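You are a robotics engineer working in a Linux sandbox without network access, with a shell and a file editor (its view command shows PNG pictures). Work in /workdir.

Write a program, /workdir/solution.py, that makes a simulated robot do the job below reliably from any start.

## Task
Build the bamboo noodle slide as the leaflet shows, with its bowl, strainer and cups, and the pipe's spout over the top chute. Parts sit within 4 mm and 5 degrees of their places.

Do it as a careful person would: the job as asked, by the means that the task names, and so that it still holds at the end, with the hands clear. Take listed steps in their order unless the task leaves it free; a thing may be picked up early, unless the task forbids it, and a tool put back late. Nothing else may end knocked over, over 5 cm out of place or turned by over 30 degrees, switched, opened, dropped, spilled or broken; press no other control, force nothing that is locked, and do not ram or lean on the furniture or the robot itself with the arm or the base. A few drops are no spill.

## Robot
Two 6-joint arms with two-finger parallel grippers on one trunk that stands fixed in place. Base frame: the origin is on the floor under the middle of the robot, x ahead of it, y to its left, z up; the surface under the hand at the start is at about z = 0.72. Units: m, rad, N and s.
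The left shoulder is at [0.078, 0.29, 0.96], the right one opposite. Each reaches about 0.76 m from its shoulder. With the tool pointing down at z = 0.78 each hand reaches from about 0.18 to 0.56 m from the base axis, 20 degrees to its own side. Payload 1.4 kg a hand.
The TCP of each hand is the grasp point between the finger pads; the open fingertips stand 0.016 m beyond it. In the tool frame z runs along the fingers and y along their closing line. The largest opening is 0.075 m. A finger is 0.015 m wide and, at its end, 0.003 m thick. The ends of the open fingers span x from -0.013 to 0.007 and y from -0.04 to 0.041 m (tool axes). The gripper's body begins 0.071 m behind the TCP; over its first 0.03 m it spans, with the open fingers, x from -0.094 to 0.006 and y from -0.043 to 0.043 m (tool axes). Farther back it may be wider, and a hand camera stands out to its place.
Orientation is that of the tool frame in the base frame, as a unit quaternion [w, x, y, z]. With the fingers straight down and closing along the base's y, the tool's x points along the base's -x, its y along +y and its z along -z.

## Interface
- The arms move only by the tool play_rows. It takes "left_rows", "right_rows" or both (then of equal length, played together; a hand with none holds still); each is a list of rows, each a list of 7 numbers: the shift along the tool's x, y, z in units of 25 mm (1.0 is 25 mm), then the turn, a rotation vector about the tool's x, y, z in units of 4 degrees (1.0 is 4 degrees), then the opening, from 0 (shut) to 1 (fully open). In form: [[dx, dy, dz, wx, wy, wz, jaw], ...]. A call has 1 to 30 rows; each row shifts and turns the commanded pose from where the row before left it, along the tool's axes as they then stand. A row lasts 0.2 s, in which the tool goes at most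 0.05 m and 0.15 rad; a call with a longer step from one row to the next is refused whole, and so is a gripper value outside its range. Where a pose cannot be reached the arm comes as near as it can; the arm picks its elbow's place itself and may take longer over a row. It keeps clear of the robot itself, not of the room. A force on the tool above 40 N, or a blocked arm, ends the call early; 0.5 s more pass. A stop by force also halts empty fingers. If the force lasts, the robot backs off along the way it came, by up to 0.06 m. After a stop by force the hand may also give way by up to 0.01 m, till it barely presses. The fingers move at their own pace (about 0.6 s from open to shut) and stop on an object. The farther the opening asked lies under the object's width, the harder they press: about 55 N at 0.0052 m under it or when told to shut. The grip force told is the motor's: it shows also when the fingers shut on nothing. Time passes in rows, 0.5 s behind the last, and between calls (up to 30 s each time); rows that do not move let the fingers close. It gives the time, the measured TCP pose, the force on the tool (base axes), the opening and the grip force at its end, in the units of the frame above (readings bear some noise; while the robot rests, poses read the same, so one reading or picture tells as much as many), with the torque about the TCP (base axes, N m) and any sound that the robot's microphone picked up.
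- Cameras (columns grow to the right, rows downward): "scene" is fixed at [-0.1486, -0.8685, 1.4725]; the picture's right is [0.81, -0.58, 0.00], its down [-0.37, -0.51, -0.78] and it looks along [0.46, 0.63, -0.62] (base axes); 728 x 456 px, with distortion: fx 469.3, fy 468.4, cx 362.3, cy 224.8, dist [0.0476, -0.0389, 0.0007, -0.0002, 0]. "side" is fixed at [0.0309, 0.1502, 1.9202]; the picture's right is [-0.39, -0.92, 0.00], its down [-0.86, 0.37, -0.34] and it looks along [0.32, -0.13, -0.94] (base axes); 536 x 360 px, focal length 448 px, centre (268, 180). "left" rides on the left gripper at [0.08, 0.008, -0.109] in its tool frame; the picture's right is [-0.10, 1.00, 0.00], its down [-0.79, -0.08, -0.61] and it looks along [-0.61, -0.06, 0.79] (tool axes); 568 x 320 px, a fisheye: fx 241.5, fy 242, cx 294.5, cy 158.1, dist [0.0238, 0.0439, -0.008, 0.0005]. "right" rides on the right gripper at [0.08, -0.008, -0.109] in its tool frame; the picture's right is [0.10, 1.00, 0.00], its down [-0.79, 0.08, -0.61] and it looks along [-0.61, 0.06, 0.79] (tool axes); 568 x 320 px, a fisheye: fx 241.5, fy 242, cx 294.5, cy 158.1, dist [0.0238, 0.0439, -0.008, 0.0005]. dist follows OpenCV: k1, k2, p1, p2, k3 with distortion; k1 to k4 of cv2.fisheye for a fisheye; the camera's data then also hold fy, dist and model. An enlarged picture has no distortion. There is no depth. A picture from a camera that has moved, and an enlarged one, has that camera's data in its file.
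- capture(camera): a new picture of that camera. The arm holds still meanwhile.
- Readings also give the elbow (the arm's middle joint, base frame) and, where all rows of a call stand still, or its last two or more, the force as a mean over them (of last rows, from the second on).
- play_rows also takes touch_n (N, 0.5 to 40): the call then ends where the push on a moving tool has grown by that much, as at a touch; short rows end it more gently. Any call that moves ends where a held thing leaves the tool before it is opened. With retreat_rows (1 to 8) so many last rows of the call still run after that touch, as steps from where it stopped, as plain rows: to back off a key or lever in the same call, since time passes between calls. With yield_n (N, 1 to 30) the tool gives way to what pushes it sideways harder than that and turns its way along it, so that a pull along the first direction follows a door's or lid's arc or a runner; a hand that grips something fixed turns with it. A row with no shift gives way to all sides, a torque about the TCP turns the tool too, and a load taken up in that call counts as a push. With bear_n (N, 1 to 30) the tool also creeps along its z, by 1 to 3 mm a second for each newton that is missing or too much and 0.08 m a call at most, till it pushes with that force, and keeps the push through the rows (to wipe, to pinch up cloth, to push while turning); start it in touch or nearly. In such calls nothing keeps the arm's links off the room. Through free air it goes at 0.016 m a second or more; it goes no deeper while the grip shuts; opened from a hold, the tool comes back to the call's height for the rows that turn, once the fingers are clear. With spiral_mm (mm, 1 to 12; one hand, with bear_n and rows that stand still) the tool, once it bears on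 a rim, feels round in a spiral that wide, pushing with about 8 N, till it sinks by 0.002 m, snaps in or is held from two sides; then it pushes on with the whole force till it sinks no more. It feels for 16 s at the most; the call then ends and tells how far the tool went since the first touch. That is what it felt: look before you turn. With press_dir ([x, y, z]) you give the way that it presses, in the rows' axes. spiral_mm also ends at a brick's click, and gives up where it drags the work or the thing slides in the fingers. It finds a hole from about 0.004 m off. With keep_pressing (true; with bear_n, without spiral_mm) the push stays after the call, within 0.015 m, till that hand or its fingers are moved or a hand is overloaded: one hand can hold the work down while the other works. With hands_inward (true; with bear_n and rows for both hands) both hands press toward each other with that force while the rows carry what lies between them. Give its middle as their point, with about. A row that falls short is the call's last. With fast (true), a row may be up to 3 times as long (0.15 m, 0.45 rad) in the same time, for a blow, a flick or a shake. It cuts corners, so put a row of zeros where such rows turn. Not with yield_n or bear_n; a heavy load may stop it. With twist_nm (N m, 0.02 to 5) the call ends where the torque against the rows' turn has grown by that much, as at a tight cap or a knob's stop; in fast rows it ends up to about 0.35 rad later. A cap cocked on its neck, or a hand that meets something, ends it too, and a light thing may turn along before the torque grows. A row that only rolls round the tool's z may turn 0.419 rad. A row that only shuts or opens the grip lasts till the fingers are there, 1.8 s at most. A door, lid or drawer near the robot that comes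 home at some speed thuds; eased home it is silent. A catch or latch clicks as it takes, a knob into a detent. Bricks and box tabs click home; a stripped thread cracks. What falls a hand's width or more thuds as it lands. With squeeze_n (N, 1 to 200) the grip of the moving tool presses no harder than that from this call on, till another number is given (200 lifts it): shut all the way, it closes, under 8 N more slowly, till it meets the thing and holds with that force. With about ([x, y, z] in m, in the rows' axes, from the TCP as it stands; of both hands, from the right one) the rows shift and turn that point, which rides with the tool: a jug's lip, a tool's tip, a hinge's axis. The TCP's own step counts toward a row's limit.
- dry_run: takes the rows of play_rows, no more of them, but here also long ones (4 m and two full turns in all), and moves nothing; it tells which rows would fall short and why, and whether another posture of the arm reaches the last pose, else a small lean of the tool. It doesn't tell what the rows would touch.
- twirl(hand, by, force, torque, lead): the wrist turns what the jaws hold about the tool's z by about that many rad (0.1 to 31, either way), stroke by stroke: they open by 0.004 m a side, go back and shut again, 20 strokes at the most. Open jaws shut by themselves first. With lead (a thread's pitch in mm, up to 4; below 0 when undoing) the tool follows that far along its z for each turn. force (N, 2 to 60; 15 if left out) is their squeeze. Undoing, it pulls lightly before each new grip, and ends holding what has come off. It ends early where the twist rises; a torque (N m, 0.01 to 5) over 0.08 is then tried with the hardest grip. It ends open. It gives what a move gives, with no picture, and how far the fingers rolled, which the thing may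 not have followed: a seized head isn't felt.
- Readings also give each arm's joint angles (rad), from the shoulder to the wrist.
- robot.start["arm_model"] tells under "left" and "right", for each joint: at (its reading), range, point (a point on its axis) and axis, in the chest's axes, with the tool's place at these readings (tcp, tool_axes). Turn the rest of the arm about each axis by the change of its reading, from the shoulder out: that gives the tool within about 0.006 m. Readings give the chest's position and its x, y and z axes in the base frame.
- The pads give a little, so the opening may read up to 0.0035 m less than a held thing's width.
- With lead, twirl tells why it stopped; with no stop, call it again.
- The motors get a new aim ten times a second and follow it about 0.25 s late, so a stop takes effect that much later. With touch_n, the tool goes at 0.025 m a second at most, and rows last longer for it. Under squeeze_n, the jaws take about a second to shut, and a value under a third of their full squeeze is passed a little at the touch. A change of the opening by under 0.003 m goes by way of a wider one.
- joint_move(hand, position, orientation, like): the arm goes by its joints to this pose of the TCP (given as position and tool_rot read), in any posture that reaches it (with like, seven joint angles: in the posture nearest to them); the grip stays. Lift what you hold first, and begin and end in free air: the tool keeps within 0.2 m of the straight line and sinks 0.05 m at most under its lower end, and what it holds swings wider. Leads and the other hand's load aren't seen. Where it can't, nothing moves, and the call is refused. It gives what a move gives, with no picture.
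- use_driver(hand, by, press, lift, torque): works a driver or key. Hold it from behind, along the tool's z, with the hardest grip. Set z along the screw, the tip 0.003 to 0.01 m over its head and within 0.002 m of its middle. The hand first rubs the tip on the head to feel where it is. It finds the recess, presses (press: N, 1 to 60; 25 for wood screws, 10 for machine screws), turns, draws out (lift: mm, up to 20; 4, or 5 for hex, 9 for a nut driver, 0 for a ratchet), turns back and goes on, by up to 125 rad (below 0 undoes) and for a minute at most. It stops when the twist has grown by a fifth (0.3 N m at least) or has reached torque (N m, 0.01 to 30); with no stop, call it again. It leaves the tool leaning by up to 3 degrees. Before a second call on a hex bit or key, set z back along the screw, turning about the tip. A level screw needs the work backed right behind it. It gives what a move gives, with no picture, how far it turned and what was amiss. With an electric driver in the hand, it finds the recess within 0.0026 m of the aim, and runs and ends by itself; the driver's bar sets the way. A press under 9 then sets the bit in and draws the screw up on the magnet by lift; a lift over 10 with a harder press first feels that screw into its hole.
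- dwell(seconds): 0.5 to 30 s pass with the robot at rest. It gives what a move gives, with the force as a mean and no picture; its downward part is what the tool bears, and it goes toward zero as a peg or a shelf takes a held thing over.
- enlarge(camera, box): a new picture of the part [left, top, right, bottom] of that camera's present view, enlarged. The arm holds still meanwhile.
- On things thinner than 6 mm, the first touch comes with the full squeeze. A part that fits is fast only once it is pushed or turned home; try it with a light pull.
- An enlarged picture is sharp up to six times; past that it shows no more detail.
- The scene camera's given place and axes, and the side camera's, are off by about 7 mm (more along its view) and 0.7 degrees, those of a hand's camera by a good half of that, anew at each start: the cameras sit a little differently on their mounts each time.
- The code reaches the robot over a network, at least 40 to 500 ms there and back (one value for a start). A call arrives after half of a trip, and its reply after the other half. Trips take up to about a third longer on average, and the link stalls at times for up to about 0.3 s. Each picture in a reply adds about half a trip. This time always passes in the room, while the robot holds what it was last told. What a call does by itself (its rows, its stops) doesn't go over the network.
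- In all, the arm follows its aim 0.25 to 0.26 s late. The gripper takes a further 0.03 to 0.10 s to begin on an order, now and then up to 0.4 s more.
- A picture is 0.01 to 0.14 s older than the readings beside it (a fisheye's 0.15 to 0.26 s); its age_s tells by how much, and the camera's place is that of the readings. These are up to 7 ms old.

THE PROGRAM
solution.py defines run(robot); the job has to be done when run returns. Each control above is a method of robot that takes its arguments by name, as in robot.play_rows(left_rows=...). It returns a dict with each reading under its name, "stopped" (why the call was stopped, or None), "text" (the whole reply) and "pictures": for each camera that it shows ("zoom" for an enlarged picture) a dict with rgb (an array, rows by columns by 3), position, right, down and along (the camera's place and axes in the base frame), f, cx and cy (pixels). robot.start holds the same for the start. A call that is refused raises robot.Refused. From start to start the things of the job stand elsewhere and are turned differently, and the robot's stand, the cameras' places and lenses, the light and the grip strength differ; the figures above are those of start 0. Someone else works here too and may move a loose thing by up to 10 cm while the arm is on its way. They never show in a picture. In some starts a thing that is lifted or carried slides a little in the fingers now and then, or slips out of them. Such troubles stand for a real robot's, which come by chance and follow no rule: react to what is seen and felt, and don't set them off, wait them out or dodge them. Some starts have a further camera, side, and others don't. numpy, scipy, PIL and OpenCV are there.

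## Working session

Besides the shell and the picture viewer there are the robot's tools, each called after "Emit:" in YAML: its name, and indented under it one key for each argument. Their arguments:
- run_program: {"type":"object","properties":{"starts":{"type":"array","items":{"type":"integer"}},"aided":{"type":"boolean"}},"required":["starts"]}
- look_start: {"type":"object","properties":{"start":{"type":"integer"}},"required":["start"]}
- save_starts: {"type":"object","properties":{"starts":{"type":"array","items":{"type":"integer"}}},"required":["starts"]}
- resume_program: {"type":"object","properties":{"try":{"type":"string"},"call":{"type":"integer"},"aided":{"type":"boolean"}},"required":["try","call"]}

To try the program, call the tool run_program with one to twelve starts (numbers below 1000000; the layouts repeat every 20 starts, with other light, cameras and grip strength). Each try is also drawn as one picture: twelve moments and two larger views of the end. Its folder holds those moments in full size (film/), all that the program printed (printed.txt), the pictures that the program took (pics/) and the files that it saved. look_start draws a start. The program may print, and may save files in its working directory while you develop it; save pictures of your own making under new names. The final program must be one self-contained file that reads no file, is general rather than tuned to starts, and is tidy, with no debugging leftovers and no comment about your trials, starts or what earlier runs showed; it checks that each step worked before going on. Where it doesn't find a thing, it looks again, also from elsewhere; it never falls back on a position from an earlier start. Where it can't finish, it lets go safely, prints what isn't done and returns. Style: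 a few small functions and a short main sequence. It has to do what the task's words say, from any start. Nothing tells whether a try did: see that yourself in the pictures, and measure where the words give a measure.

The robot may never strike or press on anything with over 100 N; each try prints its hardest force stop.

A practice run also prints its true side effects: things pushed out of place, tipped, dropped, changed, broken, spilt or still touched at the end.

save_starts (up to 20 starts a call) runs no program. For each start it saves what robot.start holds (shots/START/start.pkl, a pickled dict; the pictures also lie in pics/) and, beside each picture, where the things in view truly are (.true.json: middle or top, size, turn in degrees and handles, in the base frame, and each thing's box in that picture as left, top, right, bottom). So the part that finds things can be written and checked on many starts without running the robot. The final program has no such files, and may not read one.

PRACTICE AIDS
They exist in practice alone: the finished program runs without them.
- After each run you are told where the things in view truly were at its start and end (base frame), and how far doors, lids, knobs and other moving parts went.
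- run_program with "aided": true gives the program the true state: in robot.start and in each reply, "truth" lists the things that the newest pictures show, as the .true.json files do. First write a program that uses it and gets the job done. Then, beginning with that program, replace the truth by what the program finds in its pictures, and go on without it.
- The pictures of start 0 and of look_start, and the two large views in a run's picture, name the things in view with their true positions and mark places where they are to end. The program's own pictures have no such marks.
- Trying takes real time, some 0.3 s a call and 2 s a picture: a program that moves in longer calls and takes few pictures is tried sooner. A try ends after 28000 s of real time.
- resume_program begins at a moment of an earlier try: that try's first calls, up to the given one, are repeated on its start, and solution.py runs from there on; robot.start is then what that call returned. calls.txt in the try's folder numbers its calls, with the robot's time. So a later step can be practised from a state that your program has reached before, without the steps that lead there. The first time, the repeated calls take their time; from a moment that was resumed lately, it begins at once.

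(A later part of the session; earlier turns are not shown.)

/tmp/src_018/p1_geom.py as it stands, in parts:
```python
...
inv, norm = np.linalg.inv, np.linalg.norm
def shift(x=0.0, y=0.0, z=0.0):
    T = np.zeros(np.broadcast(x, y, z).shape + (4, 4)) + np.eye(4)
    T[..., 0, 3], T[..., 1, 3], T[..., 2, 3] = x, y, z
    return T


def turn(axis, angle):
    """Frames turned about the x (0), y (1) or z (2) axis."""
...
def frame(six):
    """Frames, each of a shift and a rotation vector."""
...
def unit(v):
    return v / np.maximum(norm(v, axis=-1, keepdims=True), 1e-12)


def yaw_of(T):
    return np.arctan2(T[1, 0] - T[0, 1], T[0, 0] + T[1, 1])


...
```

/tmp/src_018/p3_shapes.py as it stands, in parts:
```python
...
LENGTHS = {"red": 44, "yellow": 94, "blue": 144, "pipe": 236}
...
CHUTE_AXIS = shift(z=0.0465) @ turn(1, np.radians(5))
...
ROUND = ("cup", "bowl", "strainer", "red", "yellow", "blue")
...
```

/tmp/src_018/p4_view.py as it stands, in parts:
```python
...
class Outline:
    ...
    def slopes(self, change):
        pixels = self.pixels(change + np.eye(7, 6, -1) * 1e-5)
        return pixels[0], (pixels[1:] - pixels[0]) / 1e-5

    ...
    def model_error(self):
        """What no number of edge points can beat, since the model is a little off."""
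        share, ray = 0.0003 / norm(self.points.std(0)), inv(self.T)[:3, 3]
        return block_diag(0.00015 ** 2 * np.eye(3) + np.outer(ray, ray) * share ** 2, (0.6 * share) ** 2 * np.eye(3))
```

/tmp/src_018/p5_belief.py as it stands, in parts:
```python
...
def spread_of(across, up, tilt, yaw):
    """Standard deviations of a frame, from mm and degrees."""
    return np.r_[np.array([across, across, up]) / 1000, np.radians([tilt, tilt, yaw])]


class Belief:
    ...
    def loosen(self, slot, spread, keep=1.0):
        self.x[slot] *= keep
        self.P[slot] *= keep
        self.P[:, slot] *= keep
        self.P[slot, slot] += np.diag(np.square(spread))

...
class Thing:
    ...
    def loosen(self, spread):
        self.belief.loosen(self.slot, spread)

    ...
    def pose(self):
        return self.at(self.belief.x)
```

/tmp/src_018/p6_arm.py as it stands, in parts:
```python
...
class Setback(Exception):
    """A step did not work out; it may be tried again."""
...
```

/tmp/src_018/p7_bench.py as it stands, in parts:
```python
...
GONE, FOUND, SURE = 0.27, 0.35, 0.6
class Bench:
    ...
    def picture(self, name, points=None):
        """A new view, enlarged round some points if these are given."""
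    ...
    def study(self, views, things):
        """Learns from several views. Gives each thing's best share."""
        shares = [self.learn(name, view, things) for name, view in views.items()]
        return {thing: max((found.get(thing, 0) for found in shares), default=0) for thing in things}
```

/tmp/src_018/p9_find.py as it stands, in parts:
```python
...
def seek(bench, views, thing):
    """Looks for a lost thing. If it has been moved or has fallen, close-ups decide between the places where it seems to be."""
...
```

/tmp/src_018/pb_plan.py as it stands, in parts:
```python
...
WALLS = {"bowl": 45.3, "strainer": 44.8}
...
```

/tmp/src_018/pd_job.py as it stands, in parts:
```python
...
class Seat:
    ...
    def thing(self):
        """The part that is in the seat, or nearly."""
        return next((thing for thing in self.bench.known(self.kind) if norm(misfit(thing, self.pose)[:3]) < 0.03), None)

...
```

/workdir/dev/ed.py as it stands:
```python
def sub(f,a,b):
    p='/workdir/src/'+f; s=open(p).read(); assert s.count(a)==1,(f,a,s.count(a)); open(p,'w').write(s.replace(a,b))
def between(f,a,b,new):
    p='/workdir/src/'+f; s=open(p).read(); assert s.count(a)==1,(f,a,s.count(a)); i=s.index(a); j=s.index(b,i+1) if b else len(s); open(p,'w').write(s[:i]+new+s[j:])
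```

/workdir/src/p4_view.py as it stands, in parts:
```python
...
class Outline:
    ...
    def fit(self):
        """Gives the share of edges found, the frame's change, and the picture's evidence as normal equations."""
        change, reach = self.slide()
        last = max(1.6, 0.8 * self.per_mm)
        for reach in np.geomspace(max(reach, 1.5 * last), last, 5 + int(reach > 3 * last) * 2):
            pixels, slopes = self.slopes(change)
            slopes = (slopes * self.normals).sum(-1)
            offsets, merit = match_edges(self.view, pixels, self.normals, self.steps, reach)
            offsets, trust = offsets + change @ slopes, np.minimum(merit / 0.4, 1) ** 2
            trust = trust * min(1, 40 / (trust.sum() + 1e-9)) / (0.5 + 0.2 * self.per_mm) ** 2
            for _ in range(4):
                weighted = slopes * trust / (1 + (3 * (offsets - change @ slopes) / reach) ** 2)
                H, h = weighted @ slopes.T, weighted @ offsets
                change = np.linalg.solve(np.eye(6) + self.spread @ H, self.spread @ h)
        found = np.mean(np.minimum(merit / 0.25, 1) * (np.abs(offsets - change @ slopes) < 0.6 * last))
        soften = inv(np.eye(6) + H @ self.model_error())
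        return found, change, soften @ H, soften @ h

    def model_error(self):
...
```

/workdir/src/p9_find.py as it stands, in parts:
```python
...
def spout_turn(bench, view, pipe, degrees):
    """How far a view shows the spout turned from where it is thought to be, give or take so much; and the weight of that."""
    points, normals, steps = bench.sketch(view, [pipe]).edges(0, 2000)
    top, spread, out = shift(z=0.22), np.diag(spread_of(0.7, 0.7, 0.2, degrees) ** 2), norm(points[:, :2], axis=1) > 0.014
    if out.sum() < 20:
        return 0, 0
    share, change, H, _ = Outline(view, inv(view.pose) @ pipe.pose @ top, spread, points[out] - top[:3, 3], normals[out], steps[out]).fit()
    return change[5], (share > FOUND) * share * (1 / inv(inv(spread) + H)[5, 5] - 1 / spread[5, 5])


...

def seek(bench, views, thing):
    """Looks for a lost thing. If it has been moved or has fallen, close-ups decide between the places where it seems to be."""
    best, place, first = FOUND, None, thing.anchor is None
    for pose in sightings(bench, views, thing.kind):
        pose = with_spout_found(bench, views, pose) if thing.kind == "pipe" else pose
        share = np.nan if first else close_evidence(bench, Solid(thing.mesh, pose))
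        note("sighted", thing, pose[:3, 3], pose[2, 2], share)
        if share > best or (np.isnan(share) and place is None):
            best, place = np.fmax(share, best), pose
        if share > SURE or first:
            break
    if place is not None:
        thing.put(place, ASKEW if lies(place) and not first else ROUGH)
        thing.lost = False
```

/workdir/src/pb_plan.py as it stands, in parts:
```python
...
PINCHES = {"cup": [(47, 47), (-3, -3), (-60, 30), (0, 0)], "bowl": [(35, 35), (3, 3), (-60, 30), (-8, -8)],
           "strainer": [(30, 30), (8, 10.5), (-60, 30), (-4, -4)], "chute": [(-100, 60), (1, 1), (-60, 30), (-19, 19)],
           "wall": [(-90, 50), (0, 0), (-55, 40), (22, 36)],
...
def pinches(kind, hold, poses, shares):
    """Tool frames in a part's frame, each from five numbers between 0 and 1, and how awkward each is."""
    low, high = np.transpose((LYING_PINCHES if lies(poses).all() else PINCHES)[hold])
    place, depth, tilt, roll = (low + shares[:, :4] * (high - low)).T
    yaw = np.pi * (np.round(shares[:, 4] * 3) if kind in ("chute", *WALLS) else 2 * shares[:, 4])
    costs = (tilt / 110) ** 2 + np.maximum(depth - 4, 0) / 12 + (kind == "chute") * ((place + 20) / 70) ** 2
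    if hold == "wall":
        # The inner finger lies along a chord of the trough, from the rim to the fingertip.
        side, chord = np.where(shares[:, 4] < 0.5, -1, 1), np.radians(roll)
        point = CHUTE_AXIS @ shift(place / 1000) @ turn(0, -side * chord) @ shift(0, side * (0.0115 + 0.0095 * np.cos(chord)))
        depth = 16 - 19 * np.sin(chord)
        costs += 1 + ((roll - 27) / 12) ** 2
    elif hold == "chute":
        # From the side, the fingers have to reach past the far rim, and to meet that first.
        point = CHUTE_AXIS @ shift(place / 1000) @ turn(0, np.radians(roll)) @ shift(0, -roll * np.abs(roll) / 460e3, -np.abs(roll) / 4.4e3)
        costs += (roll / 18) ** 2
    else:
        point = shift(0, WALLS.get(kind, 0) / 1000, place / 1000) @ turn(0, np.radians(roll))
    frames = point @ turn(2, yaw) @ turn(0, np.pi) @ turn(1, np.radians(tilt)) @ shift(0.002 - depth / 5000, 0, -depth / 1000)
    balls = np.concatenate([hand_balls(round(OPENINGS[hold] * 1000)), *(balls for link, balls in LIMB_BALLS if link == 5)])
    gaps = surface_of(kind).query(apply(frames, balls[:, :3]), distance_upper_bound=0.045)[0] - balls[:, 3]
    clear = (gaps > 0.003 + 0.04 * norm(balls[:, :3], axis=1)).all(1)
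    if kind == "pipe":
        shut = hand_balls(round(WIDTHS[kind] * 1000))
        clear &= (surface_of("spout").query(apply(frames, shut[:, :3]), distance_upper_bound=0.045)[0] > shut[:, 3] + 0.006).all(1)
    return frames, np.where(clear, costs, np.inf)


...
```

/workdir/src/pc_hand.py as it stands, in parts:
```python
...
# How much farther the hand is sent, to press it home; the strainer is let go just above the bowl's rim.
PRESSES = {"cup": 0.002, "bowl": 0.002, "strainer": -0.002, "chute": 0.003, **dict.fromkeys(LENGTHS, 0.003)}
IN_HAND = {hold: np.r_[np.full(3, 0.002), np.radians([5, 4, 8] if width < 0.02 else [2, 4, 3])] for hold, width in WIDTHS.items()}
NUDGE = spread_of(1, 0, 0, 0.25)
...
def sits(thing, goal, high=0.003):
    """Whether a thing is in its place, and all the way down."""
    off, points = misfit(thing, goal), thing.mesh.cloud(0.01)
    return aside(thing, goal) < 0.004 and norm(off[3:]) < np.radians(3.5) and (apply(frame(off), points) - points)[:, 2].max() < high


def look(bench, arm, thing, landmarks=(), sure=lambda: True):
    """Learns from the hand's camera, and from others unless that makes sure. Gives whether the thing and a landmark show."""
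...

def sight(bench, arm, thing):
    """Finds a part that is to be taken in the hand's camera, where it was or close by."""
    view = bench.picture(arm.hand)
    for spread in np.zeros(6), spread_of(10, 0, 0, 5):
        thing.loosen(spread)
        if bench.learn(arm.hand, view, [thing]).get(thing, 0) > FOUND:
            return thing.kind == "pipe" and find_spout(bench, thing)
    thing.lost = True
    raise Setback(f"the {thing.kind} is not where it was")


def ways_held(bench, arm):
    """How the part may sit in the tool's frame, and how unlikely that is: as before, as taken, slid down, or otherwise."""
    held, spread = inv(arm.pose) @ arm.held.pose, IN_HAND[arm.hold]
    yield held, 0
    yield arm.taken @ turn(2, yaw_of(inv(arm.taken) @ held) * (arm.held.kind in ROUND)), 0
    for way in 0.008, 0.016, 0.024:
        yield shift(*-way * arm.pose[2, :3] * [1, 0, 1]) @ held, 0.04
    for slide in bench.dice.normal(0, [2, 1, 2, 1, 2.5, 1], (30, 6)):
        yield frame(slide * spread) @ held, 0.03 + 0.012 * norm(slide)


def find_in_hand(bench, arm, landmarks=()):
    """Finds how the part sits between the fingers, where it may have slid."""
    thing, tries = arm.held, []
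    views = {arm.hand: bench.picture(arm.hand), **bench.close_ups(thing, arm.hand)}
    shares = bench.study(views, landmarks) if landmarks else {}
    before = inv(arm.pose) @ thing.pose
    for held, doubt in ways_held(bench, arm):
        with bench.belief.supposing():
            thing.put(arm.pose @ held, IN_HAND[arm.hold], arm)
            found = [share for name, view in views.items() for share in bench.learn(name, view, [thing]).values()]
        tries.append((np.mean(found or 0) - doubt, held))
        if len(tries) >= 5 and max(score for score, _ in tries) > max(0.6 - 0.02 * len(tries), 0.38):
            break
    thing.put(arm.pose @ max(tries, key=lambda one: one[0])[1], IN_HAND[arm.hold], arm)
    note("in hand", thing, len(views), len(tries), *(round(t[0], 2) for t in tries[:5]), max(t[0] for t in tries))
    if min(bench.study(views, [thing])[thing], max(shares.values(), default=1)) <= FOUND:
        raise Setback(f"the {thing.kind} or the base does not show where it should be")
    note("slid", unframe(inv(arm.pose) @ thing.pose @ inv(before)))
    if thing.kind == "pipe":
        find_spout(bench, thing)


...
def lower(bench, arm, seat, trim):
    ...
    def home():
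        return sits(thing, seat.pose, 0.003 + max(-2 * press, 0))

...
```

```bash
cd /workdir/dev; cat ed.py; cat > e1.py <<'E'
from ed import *
sub('p4_view','''        found = np.mean(np.minimum(merit / 0.25, 1) * (np.abs(offsets - change @ slopes) < 0.6 * last))
        soften = inv(np.eye(6) + H @ self.model_error())
        return found, change, soften @ H, soften @ h
''','''        found = np.minimum(merit / 0.25, 1) * (np.abs(offsets - change @ slopes) < 0.6 * last)
        soften = inv(np.eye(6) + H @ self.model_error())
        return self.share(found, change), change, soften @ H, soften @ h

    def share(self, found, change):
        """A long thing that has slid along itself keeps most of its edges, so those across each of its axes must show too."""
        across = (unit(self.slopes(change)[1][:3]) * self.normals).sum(-1) ** 2 + 0.02
        return min(found.mean(), 1.5 * (across @ found / across.sum(1)).min())
''')
sub('p9_find','(share > FOUND) * share *','(share > GONE) * share *')
sub('p9_find','''def seek(bench, views, thing):''','''def seek(bench, views, thing, least):''')
sub('p9_find','best, place, first = FOUND, None,','best, place, first = least, None,')
sub('pa_survey','seek(bench, views, thing)','seek(bench, views, thing, np.interp(effort, (0, 3), (0.53, FOUND)))')
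between('pc_hand','def sight(','def find_in_hand(','''def sight(bench, arm, thing):
    """Finds a part that is to be taken where it was, or else plainly and close by in the hand's camera."""
    if not look(bench, arm, thing):
        thing.loosen(spread_of(10, 0, 0, 5))
        thing.lost = bench.study({arm.hand: bench.picture(arm.hand)}, [thing])[thing] < 0.5
    if thing.lost:
        raise Setback(f"the {thing.kind} is not where it was")


def ways_held(bench, arm):
    """How the part may sit in the tool's frame, and how unlikely that is: as before, as taken, slid down or along, or otherwise."""
    kind, held = arm.held.kind, inv(arm.pose) @ arm.held.pose
    yield held, 0
    yield arm.taken @ turn(2, yaw_of(inv(arm.taken) @ held) * (kind in ROUND)), 0
    for way in 0.008, 0.016, 0.024:
        yield shift(*-way * arm.pose[2, :3] * [1, 0, 1]) @ held, 0.04
    axis, length = (CHUTE_AXIS[:3, 0], 250) if kind == "chute" else (Z, LENGTHS.get(kind, 0))
    for way in np.outer(np.arange(9, 0.4 * length, 9), [1, -1]).ravel():
        yield held @ shift(*way / 1000 * axis), 0.06
    for slide in bench.dice.normal(0, [2, 1, 2, 1, 2.5, 1], (30, 6)):
        yield frame(slide * IN_HAND[arm.hold]) @ held, 0.03 + 0.012 * norm(slide)


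''')
sub('pc_hand','max(score for score, _ in tries) > max(0.6 - 0.02 * len(tries), 0.38)','max(score for score, _ in tries) > 0.55')
sub('pc_hand','''PRESSES = {"cup": 0.002, "bowl": 0.002, "strainer": -0.002, "chute": 0.003, **dict.fromkeys(LENGTHS, 0.003)}
''','''PRESSES = {"cup": 0.002, "bowl": 0.002, "strainer": -0.002, "chute": 0.001, **dict.fromkeys(LENGTHS, 0.003)}
# From this high it settles by itself when it is let go.
SETTLES = collections.defaultdict(lambda: 0.003, strainer=0.011, chute=0.006)
''')
sub('pc_hand','sits(thing, seat.pose, 0.003 + max(-2 * press, 0))','sits(thing, seat.pose, SETTLES[seat.kind])')
sub('pc_hand','else [2, 4, 3])','else [2, 3, 3])')
sub('pb_plan','"chute": [(-100, 60), (1, 1), (-60, 30), (-19, 19)]','"chute": [(-100, 60), (-7, 1), (-60, 30), (-19, 19)]')
sub('pb_plan','''        costs += (roll / 18) ** 2
    else:
        point = shift(0, WALLS.get(kind, 0) / 1000, place / 1000) @ turn(0, np.radians(roll))
''','''        costs += (roll / 18) ** 2 + (depth + 7) / 12
    else:
        point = shift(0, WALLS.get(kind, 0) / 1000, place / 1000) @ turn(0, np.radians(roll))
    if kind in LENGTHS:
        # A cane is best held well below its top, and so that the hand's camera does not see it end on.
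        costs += np.maximum(place + 17 - LENGTHS[kind], 0) / 25 + 1.2 * np.exp(-((tilt + 36) / 12) ** 2)
''')
E
PYTHONPATH=. python e1.py; cd ..; diff -r /tmp/src_018 src | grep -c '^[<>]'; cat dev/t16.py
```

```text
def sub(f,a,b):
    p='/workdir/src/'+f; s=open(p).read(); assert s.count(a)==1,(f,a,s.count(a)); open(p,'w').write(s.replace(a,b))
def between(f,a,b,new):
    p='/workdir/src/'+f; s=open(p).read(); assert s.count(a)==1,(f,a,s.count(a)); i=s.index(a); j=s.index(b,i+1) if b else len(s); open(p,'w').write(s[:i]+new+s[j:])
0
from fake import *
def note(*a): pass
def setup(n):
    r=Fake(n); b=Bench(r)
    for k,T in r.parts: t=next(t for t in b.things if t.lost and t.kind==k); t.put(T,np.zeros(6)); t.lost=False
    b.base=b.known('base')[0]; P=cloud_of(b.known(),.015); b.safe=Delaunay(P[P[:,2]<TABLE+.008,:2]); return b
if __name__=='__main__':
  for n in map(int,sys.argv[1:]):
    b=setup(n); seats=leaflet_steps(b); out=[]; t=time.time()
    for s in seats:
        for _ in range(7):
            placed=[o.thing for o in seats]; loose=[th for th in b.known() if th.kind in WIDTHS and th not in placed]; ths=[th for th in loose if th.kind==s.kind]; t0=time.time()
            m=best_move(b,ths,shift(z=max(-2*PRESSES[s.kind],0))@s.pose,loose)
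            if m.cost>HOPELESS: out.append('%s:FAIL%.0f'%(s.kind,m.cost)); m=Move(0,None,ths[0],None,None,None); break
            out.append('%s:%s%.1f%s%s'%(m.hold[:3],m.arm.hand[0],m.cost,'' if m.goal is None else '>' if m.goal[2,2]>.5 else '_','(%.0fs)'%(time.time()-t0) if time.time()-t0>5 else ''))
            if m.goal is None: break
            m.thing.put(m.goal,np.zeros(6))
        m.thing.put(s.pose,np.zeros(6))
    print(n,'%.0fs'%(time.time()-t),*out,flush=True)Traceback (most recent call last):
  File "/workdir/dev/e1.py", line 2, in <module>
    sub('p4_view','''        found = np.mean(np.minimum(merit / 0.25, 1) * (np.abs(offsets - change @ slopes) < 0.6 * last))
    ~~~^^^^^^^^^^^^^^^^^^^^^^^^^^^^^^^^^^^^^^^^^^^^^^^^^^^^^^^^^^^^^^^^^^^^^^^^^^^^^^^^^^^^^^^^^^^^^^^^^^^^^^^^^^^^^^^^^^^^^
            soften = inv(np.eye(6) + H @ self.model_error())
            ^^^^^^^^^^^^^^^^^^^^^^^^^^^^^^^^^^^^^^^^^^^^^^^^
    ...<8 lines>...
            return min(found.mean(), 1.5 * (across @ found / across.sum(1)).min())
            ^^^^^^^^^^^^^^^^^^^^^^^^^^^^^^^^^^^^^^^^^^^^^^^^^^^^^^^^^^^^^^^^^^^^^^
    ''')
    ^^^^
  File "/workdir/dev/ed.py", line 2, in sub
    p='/workdir/src/'+f; s=open(p).read(); assert s.count(a)==1,(f,a,s.count(a)); open(p,'w').write(s.replace(a,b))
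                           ~~~~^^^
FileNotFoundError: [Errno 2] No such file or directory: '/workdir/src/p4_view'
```

```bash
cd /workdir; cat dev/ed.py; cat dev/e1.py
```

```text
def sub(f,a,b):
    p='/workdir/src/'+f; s=open(p).read(); assert s.count(a)==1,(f,a,s.count(a)); open(p,'w').write(s.replace(a,b))
def between(f,a,b,new):
    p='/workdir/src/'+f; s=open(p).read(); assert s.count(a)==1,(f,a,s.count(a)); i=s.index(a); j=s.index(b,i+1) if b else len(s); open(p,'w').write(s[:i]+new+s[j:])
from ed import *
sub('p4_view','''        found = np.mean(np.minimum(merit / 0.25, 1) * (np.abs(offsets - change @ slopes) < 0.6 * last))
        soften = inv(np.eye(6) + H @ self.model_error())
        return found, change, soften @ H, soften @ h
''','''        found = np.minimum(merit / 0.25, 1) * (np.abs(offsets - change @ slopes) < 0.6 * last)
        soften = inv(np.eye(6) + H @ self.model_error())
        return self.share(found, change), change, soften @ H, soften @ h

    def share(self, found, change):
        """A long thing that has slid along itself keeps most of its edges, so those across each of its axes must show too."""
        across = (unit(self.slopes(change)[1][:3]) * self.normals).sum(-1) ** 2 + 0.02
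        return min(found.mean(), 1.5 * (across @ found / across.sum(1)).min())
''')
sub('p9_find','(share > FOUND) * share *','(share > GONE) * share *')
sub('p9_find','''def seek(bench, views, thing):''','''def seek(bench, views, thing, least):''')
sub('p9_find','best, place, first = FOUND, None,','best, place, first = least, None,')
sub('pa_survey','seek(bench, views, thing)','seek(bench, views, thing, np.interp(effort, (0, 3), (0.53, FOUND)))')
between('pc_hand','def sight(','def find_in_hand(','''def sight(bench, arm, thing):
    """Finds a part that is to be taken where it was, or else plainly and close by in the hand's camera."""
    if not look(bench, arm, thing):
        thing.loosen(spread_of(10, 0, 0, 5))
        thing.lost = bench.study({arm.hand: bench.picture(arm.hand)}, [thing])[thing] < 0.5
    if thing.lost:
        raise Setback(f"the {thing.kind} is not where it was")


def ways_held(bench, arm):
    """How the part may sit in the tool's frame, and how unlikely that is: as before, as taken, slid down or along, or otherwise."""
    kind, held = arm.held.kind, inv(arm.pose) @ arm.held.pose
    yield held, 0
    yield arm.taken @ turn(2, yaw_of(inv(arm.taken) @ held) * (kind in ROUND)), 0
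    for way in 0.008, 0.016, 0.024:
        yield shift(*-way * arm.pose[2, :3] * [1, 0, 1]) @ held, 0.04
    axis, length = (CHUTE_AXIS[:3, 0], 250) if kind == "chute" else (Z, LENGTHS.get(kind, 0))
    for way in np.outer(np.arange(9, 0.4 * length, 9), [1, -1]).ravel():
        yield held @ shift(*way / 1000 * axis), 0.06
    for slide in bench.dice.normal(0, [2, 1, 2, 1, 2.5, 1], (30, 6)):
        yield frame(slide * IN_HAND[arm.hold]) @ held, 0.03 + 0.012 * norm(slide)


''')
sub('pc_hand','max(score for score, _ in tries) > max(0.6 - 0.02 * len(tries), 0.38)','max(score for score, _ in tries) > 0.55')
sub('pc_hand','''PRESSES = {"cup": 0.002, "bowl": 0.002, "strainer": -0.002, "chute": 0.003, **dict.fromkeys(LENGTHS, 0.003)}
''','''PRESSES = {"cup": 0.002, "bowl": 0.002, "strainer": -0.002, "chute": 0.001, **dict.fromkeys(LENGTHS, 0.003)}
# From this high it settles by itself when it is let go.
SETTLES = collections.defaultdict(lambda: 0.003, strainer=0.011, chute=0.006)
''')
sub('pc_hand','sits(thing, seat.pose, 0.003 + max(-2 * press, 0))','sits(thing, seat.pose, SETTLES[seat.kind])')
sub('pc_hand','else [2, 4, 3])','else [2, 3, 3])')
sub('pb_plan','"chute": [(-100, 60), (1, 1), (-60, 30), (-19, 19)]','"chute": [(-100, 60), (-7, 1), (-60, 30), (-19, 19)]')
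sub('pb_plan','''        costs += (roll / 18) ** 2
    else:
        point = shift(0, WALLS.get(kind, 0) / 1000, place / 1000) @ turn(0, np.radians(roll))
''','''        costs += (roll / 18) ** 2 + (depth + 7) / 12
    else:
        point = shift(0, WALLS.get(kind, 0) / 1000, place / 1000) @ turn(0, np.radians(roll))
    if kind in LENGTHS:
        # A cane is best held well below its top, and so that the hand's camera does not see it end on.
        costs += np.maximum(place + 17 - LENGTHS[kind], 0) / 25 + 1.2 * np.exp(-((tilt + 36) / 12) ** 2)
''')
```

```bash
cd /workdir; wc -l src/*.py; cat src/p1_geom.py src/p2_mesh.py src/p3_shapes.py
```

```text
  111 src/p1_geom.py
   60 src/p2_mesh.py
  161 src/p3_shapes.py
  192 src/p4_view.py
   71 src/p5_belief.py
  191 src/p6_arm.py
   88 src/p7_bench.py
  123 src/p8_route.py
  229 src/p9_find.py
  104 src/pa_survey.py
  179 src/pb_plan.py
  227 src/pc_hand.py
  160 src/pd_job.py
 1896 total
"""Builds the bamboo noodle slide in the order that its leaflet shows.

Every part has a model. Pictures are matched against the models' edges, which gives the places
of the parts, the true place of each camera, and how a part sits in the hand.
"""
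import collections
import contextlib
import functools
import itertools

import cv2
import numpy as np
from scipy.linalg import block_diag
from scipy.ndimage import binary_dilation, binary_opening
from scipy.spatial import Delaunay, cKDTree
from scipy.spatial.transform import Rotation

# ---------------------------------------------------------------- frames

X, Y, Z = np.eye(3)
inv, norm = np.linalg.inv, np.linalg.norm


def shift(x=0.0, y=0.0, z=0.0):
    T = np.zeros(np.broadcast(x, y, z).shape + (4, 4)) + np.eye(4)
    T[..., 0, 3], T[..., 1, 3], T[..., 2, 3] = x, y, z
    return T


def turn(axis, angle):
    """Frames turned about the x (0), y (1) or z (2) axis."""
    angle = np.asarray(angle, float)
    T = np.zeros(angle.shape + (4, 4))
    i, j = (axis + 1) % 3, (axis + 2) % 3
    T[..., 3, 3] = T[..., axis, axis] = 1
    T[..., i, i] = T[..., j, j] = np.cos(angle)
    T[..., j, i] = np.sin(angle)
    T[..., i, j] = -np.sin(angle)
    return T


def frame(six):
    """Frames, each of a shift and a rotation vector."""
    six = np.array(six, float)
    T = np.zeros(six.shape[:-1] + (4, 4))
    T[..., :3, :3] = Rotation.from_rotvec(six[..., 3:]).as_matrix()
    T[..., :3, 3], T[..., 3, 3] = six[..., :3], 1
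    return T


def unframe(T):
    return np.concatenate([T[..., :3, 3], Rotation.from_matrix(T[..., :3, :3]).as_rotvec()], -1)


def apply(T, points):
    return np.asarray(points) @ np.swapaxes(T[..., :3, :3], -1, -2) + (T[:3, 3] if T.ndim == 2 else T[..., None, :3, 3])


def unit(v):
    return v / np.maximum(norm(v, axis=-1, keepdims=True), 1e-12)


def yaw_of(T):
    return np.arctan2(T[1, 0] - T[0, 1], T[0, 0] + T[1, 1])


def wrap(angle):
    return (angle + np.pi) % (2 * np.pi) - np.pi


# ---------------------------------------------------------------- the arms' kinematics

SIDE = {"left": 1.0, "right": -1.0}
JOINT_LOW = np.array([-2.583, -1.536, 0.035, -1.536, 0.035, -2.059])
JOINT_HIGH = np.array([3.019, 2.059, 3.054, 1.536, 3.107, 2.059])


def links(hand, q):
    """Frames of the six links; the last is the tool's."""
    q, s = np.asarray(q, float), -SIDE[hand]
    a = shift(0.06, -0.3 * s, 0.96) @ turn(2, s * q[..., 0])
    b = a @ shift(0.02) @ turn(1, q[..., 1])
    c = b @ shift(z=0.264) @ turn(1, q[..., 2])
    d = c @ shift(-0.06, 0, 0.245) @ turn(1, q[..., 3])
    e = d @ shift(z=0.074) @ turn(0, s * (q[..., 4] - np.pi / 2))
    return a, b, c, d, e, e @ turn(2, s * q[..., 5]) @ shift(0.044, 0, 0.1663)


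def forward(hand, q):
    return links(hand, q)[-1]


def inverse(hand, T):
    """Joint angles for tool frames; NaN where the arm is too short."""
    s, R = -SIDE[hand], T[..., :3, :3]
    wrist = T[..., :3, 3] - 0.044 * R[..., 0] - 0.1663 * R[..., 2] - [0.06, -0.3 * s, 0.96]
    swing = np.arctan2(wrist[..., 1], wrist[..., 0])
    M = turn(2, -swing)[..., :3, :3] @ R
    pitch = np.arctan2(M[..., 0, 2], M[..., 2, 2]) % (2 * np.pi)
    r = np.hypot(wrist[..., 0], wrist[..., 1]) - 0.02 - 0.074 * np.sin(pitch)
    z = wrist[..., 2] - 0.074 * np.cos(pitch)
    upper, fore = 0.264, np.hypot(0.06, 0.245)
    with np.errstate(invalid="ignore"):
        bend = np.arccos((r * r + z * z - upper ** 2 - fore ** 2) / (2 * upper * fore))
    shoulder = np.arctan2(r, z) - np.arctan2(fore * np.sin(bend), upper + fore * np.cos(bend))
    elbow = bend + np.arctan2(0.06, 0.245)
    return np.stack([s * swing, shoulder, elbow, pitch - shoulder - elbow,
                     np.pi / 2 - s * np.arcsin(np.clip(M[..., 1, 2], -1, 1)),
                     s * np.arctan2(M[..., 1, 0], M[..., 1, 1])], -1)


# ---------------------------------------------------------------- meshes

class Mesh:
    """Quads with a colour each. Flat ones lie under everything else and are drawn first."""

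    def __init__(self, grids):
        """grids: (points[rows, columns, 3], a colour for each strip between rows, flat)."""
        quads = [np.stack([g[:-1, :-1], g[:-1, 1:], g[1:, 1:], g[1:, :-1]], 2).reshape(-1, 4, 3) for g, _, _ in grids]
        self.grids, self.quads = grids, np.concatenate(quads)
        self.colour = np.concatenate([np.repeat(np.array(c, float), g.shape[1] - 1, 0) for g, c, _ in grids])
        self.flat = np.concatenate([np.full(len(q), flat) for q, (_, _, flat) in zip(quads, grids)])
        self.normal = unit(np.cross(self.quads[:, 2] - self.quads[:, 0], self.quads[:, 3] - self.quads[:, 1]))
        self.centre = self.quads.mean(1)
        self._find_edges()

    def _find_edges(self):
        ends = np.stack([self.quads, np.roll(self.quads, -1, 1)], 2).reshape(-1, 2, 3)
        faces = {}
        for k in np.flatnonzero(norm(ends[:, 0] - ends[:, 1], axis=1) > 1e-6):
            faces.setdefault(tuple(np.round(ends[k].sum(0) * 2e5 + 0.123).astype(int)), []).append(k)
        pairs = np.array([(v[0], v[-1]) for v in faces.values()])
        self.edge_index, self.edges, self.sides = pairs[:, 0], ends[pairs[:, 0]], pairs // 4
        a, b = self.sides.T
        self.marked = ((a == b) | ((self.normal[a] * self.normal[b]).sum(1) < 0.8)
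                       | (self.colour[a] != self.colour[b]).any(1))

    @functools.cache
    def cloud(self, spacing):
        """Points on the surface, about that far apart."""
        u, v = np.mgrid[0:1:6j, 0:1:6j].reshape(2, -1)
        points = (np.c_[(1 - u) * (1 - v), u * (1 - v), u * v, (1 - u) * v] @ self.quads).reshape(-1, 3)
        return points[np.unique(np.round(points / spacing), axis=0, return_index=True)[1]]


def lathe(profile, at=np.eye(4), sides=24, flat=False):
    """A turned shape. profile: (radius mm, height mm, colour up to the next point), solid on its left."""
    rows, colours = [], []
    for (r0, z0, colour), (r1, z1, _) in zip(profile, profile[1:]):
        pieces = int(np.hypot(r1 - r0, z1 - z0) / 14) + 1
        rows += list(np.linspace((r0, z0), (r1, z1), pieces, endpoint=False))
        colours += [colour] * pieces
    r, z = np.array(rows + [profile[-1][:2]]).T[:, :, None] / 1000
    angle = np.linspace(0, 2 * np.pi, sides + 1)
    return [(apply(at, np.stack([r * np.cos(angle), r * np.sin(angle), z + 0 * angle], -1)), colours, flat)]


def sheet(corners, colour, step, flat):
    """A quad, its corners counter-clockwise as seen from outside, cut into small ones."""
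    a, b, c, d = np.array(corners, float)
    columns, rows = (int(norm(e - a) / step + 1e-6) + 2 for e in (b, d))
    return [(np.linspace(np.linspace(a, b, columns), np.linspace(d, c, columns), rows), [colour] * (rows - 1), flat)]


def stack(levels, colour, step=0.0207, flat=False):
    """The solid through rectangles, each given as (z, x from, x to, y from, y to) in mm, from below."""
    rings = [np.array([(a, c, z), (b, c, z), (b, d, z), (a, d, z)]) / 1000 for z, a, b, c, d in levels]
    walls = [[low[i - 1], low[i], high[i], high[i - 1]] for low, high in zip(rings, rings[1:]) for i in range(4)]
    return sum((sheet(face, colour, step, flat) for face in walls + [rings[-1], rings[0][::-1]]), [])


# ---------------------------------------------------------------- the kit (its measures are in mm)

TABLE = 0.72
GREY, WHITE, BLACK = (190, 190, 190), (195, 195, 195), (60, 60, 60)
WOOD, PALE, CREAM, BROWN, WICKER = (135, 98, 80), (205, 183, 150), (265, 245, 205), (115, 83, 66), (110, 92, 62)
GREEN, NODE, PITH, GLAZE = (122, 145, 82), (65, 88, 48), (190, 177, 136), (76, 90, 122)
BANDS = {"red": (162, 64, 58), "yellow": (200, 160, 57), "blue": (57, 75, 138), "pipe": (185, 182, 180)}
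LENGTHS = {"red": 44, "yellow": 94, "blue": 144, "pipe": 236}
DECKS = {"base": (400, 216, 19), "holder": (104, 220, 14)}
# Of two sockets, the first is under the closed end of their chute.
SOCKETS = {"red": [(-76.3, -54), (53.7, -54)], "yellow": [(97.8, 65.1), (-13.6, -1.7)],
           "blue": [(-109.1, 75.7), (20.9, 75.7)], "pipe": [(-175.9, 75.7)]}
RINGS = {"cup": [(-165, -72.1), (-165, -2.1)], "bowl": [(142.4, -51)]}
HOLDER_SOCKETS = [(x, y) for x in (-29, 29) for y in (-87, -29, 29, 87)][:-1]
CHUTE_FEET = (-85, 45)
CHUTE_AXIS = shift(z=0.0465) @ turn(1, np.radians(5))
STRAINER_SEAT = 0.016
# Height, then back and front edge, then inner and outer face, in the tool's frame.
FINGER = np.array([(-58, -94, 5, 4, 25), (-46, -92, 4, 4, 25), (-28, -50, 4, 3, 17.8),
                   (-12, -33, 4.8, 1.5, 9.5), (4, -15.6, 5.9, 0, 4.8), (16, -4.4, 6.2, 0, 2.7)])


def dim(colour, share):
    return tuple(share * c for c in colour)


def spot(xy, z=0.0):
    return shift(xy[0] / 1000, xy[1] / 1000, z / 1000)


def ring(xy, outer, inner, foot, top, colour):
    return lathe([(outer, foot, colour), (outer, top, colour), (inner, top, dim(colour, 0.75)), (inner, foot, None)], spot(xy))


def base_shape():
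    grids = stack([(2, -200, 200, -108, 108), (17, -200, 200, -108, 108), (19, -198, 198, -106, 106)], WOOD, flat=True)
    for kind, colour in BANDS.items():
        for xy in SOCKETS[kind]:
            grids += lathe([(18, 19, colour), (18, 35, colour), (13.9, 35, colour), (12.4, 33.5, dim(colour, 0.5)),
                            (12.4, 19, dim(WOOD, 0.3)), (0, 19, None)], spot(xy))
    for kind, outer in (("cup", 27.1), ("bowl", 38.1)):
        for xy in RINGS[kind]:
            grids += ring(xy, outer, outer - 4.7, 19, 24, PALE)
    return grids


def holder_shape():
    deck = stack([(0, -52, 52, -110, 110), (14, -52, 52, -110, 110)], dim(PALE, 0.8), flat=True)
    return sum((ring(xy, 18, 13.5, 14, 28, dim(PALE, 0.9)) for xy in HOLDER_SOCKETS), deck)


def cane_shape(kind):
    top = LENGTHS[kind]
    profile = [(0, 0, GREEN), (10.4, 0, GREEN), (12, 3.5, GREEN), (12, 22, BANDS[kind]), (12, 36, GREEN)]
    for z in range(70, top - 10, 55):
        profile += [(12, z - 2, NODE), (12, z + 2, GREEN)]
    if kind != "pipe":
        return lathe(profile + [(12, top, GREEN), (6, top, CREAM), (6, top + 9, CREAM), (4, top + 11.5, CREAM), (0, top + 11.5, None)])
    return lathe(profile + [(12, top, GREEN), (0, top, None)]) + spout_shape()


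def spout_shape():
    return lathe([(6.6, 9, CREAM), (6.6, 57.7, CREAM), (0, 57.7, None)], shift(z=0.2235) @ turn(1, np.radians(99)), 16)


def cup_shape():
    return lathe([(0, 0, WHITE), (21.2, 0, WHITE), (24.7, 36, BANDS["blue"]), (25.2, 42, WHITE), (26, 50, dim(WHITE, 1.1)),
                  (22.9, 50, dim(WHITE, 0.67)), (18.1, 5, dim(WHITE, 0.4)), (0, 5, None)], sides=32)


def bowl_shape():
    return lathe([(0, 0, GLAZE), (32.5, 0, GLAZE), (32.5, 7, GLAZE), (41, 9, GLAZE), (49, 42, GLAZE),
                  (46, 42, (155, 166, 176)), (28.5, 4.5, (140, 148, 156)), (0, 4.5, None)], sides=32)


def strainer_shape():
    return lathe([(0, 0, WICKER), (28.6, 0, WICKER), (36.4, 12, WICKER), (43.2, 26, PALE), (50, 26, PALE), (50, 34, dim(CREAM, 0.92)),
                  (39.6, 34, dim(PALE, 0.8)), (39.6, 26.5, WICKER), (32.4, 14, WICKER), (26.6, 3, WICKER), (0, 3, None)], sides=32)


def chute_shape():
    """A sloping half pipe on two feet, closed at its upper end."""
    angle, rim = np.linspace(0, np.pi, 13), dim(CREAM, 0.92)

    def arc(radius, x, depth=1):
        return apply(CHUTE_AXIS, np.c_[x + 0 * angle, -radius * np.cos(angle), -depth * radius * np.sin(angle)] / 1000)

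    xs = np.r_[np.linspace(-125, -10.8, 9), np.linspace(-9.2, 125, 10)]
    outer, inner = np.array([arc(23, x) for x in xs]), np.array([arc(19, max(x, -120.4)) for x in xs])
    skin = [*outer, *inner[::-1], arc(19, -120.4, 0), arc(23, -125, 0), outer[0]]
    grids = [(np.array(skin), [GREEN] * 8 + [NODE] + [GREEN] * 9 + [rim] + [PITH] * 18 + [dim(PITH, 0.9), rim, rim], False),
             (np.array([outer[:, 0], inner[:, 0]]), [rim], False), (np.array([inner[:, -1], outer[:, -1]]), [rim], False)]
    for x in CHUTE_FEET:
        grids += lathe([(7, 8, dim(BROWN, 0.4)), (7, 0, BROWN), (15.6, 0, BROWN), (15.6, 26.5 - 0.0875 * x, None)], spot((x, 0)))
    return grids


def leaflet_shape():
    """The sheet as it leans on its stand, with a patch for its title and for each figure."""
    patches = [(-197, 4, 270, 289, dim(GREY, 0.9))]
    for row, column in np.ndindex(3, 4):
        dark = (row, column) in ((0, 2), (0, 3), (2, 0))
        patches.append((100 * column - 193, 100 * column - 107, 88 * row + 16, 88 * row + 58, (130, 112, 95) if dark else (195, 183, 170)))
    grids = stack([(-2, -210, 210, 0, 297), (0, -210, 210, 0, 297)], dim(WHITE, 1.35), 0.025, flat=True)
    for *edges, colour in patches:
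        grids += stack([(0, *edges), (0.5, *edges)], colour, 0.05)
    return [(apply(shift(z=0.004) @ turn(0, np.radians(60)), points), *rest) for points, *rest in grids]


SHAPES = {"leaflet": leaflet_shape, "base": base_shape, "holder": holder_shape, "cup": cup_shape, "bowl": bowl_shape, "strainer": strainer_shape,
          "chute": chute_shape, "spout": spout_shape, **{kind: functools.partial(cane_shape, kind) for kind in LENGTHS}}
MESHES = {kind: Mesh(shape()) for kind, shape in SHAPES.items()}
ROUND = ("cup", "bowl", "strainer", "red", "yellow", "blue")

# ---------------------------------------------------------------- the robot's shape

# Link, the two ends in that link's frame (mm), radius (mm), colour.
LIMBS = [(1, (0, 0, 20), (0, 0, 264), 42, WHITE), (2, (-60, 0, 10), (-60, 0, 245), 38, WHITE),
         (3, (0, 0, 0), (0, 0, 74), 36, BLACK), (3, (0, 0, 74), (-56, 0, 74), 38, BLACK),
         (5, (-44, 0, -170), (-44, 0, -100), 32, BLACK), (5, (-20, 0, -118), (75, 0, -118), 10, BLACK),
         (5, (86, -8, -118), (86, 8, -118), 19, BLACK)]
# The boxes round the slab that bears the arms, and round its mast.
TRUNK = [((-0.085, -0.435, 0.80), (0.165, 0.435, 0.862)), ((-0.07, -0.03, 0.80), (-0.01, 0.03, 2.0))]


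def limb_mesh(a, b, radius, colour):
    along = np.subtract(b, a)
    axes = Rotation.align_vectors(along, Z)[0].as_rotvec()
    end, reach = norm(along), 0.7 * radius
    return Mesh(lathe([(0, -reach, colour), (radius, -reach, colour), (radius, end + reach, colour), (0, end + reach, None)],
                      frame([*np.divide(a, 1000), *axes]), 10))


@functools.cache
def hand_mesh(gap_mm):
    """The two fingers at that opening."""
    grids = []
    for side in (1, -1):
        levels = [(z, back, front, *sorted(side * (gap_mm / 2 + np.array(faces)))) for z, back, front, *faces in FINGER]
        grids += stack(levels, BLACK, 1)
    return Mesh(grids)


@functools.cache
def hand_balls(gap_mm):
    """Balls that fill the fingers and their rack, as rows of x, y, z and radius in the tool's frame."""
    balls = [(x, y, -69, 14) for x in np.linspace(-83, -5, 5) for y in np.linspace(-50, 50, 6)]
    for z in (14, 9, 3, -4, -12, -21, -30, -39, -48):
        back, front, inner, outer = (np.interp(z, FINGER[:, 0], column) for column in FINGER.T[1:])
        radius = max(2.5, (outer - inner) / 2)
        for x in np.linspace(back + radius, front - radius, int((front - back) / (radius + 3.5)) + 1):
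            balls += [(x, side * (gap_mm / 2 + inner + radius), z, radius) for side in (1, -1)]
    return np.array(balls) / 1000


LIMB_MESHES = [(limb[0], limb_mesh(*limb[1:])) for limb in LIMBS]
LIMB_MESHES.append((5, Mesh(stack([(-82, -94, 6, -50, 50), (-56, -94, 8, -55, 55)], BLACK, 0.03))))
LIMB_BALLS = [(link, np.linspace((*a, radius), (*b, radius), int(norm(np.subtract(b, a)) / radius) + 2) / 1000)
              for link, a, b, radius, _ in LIMBS]
```

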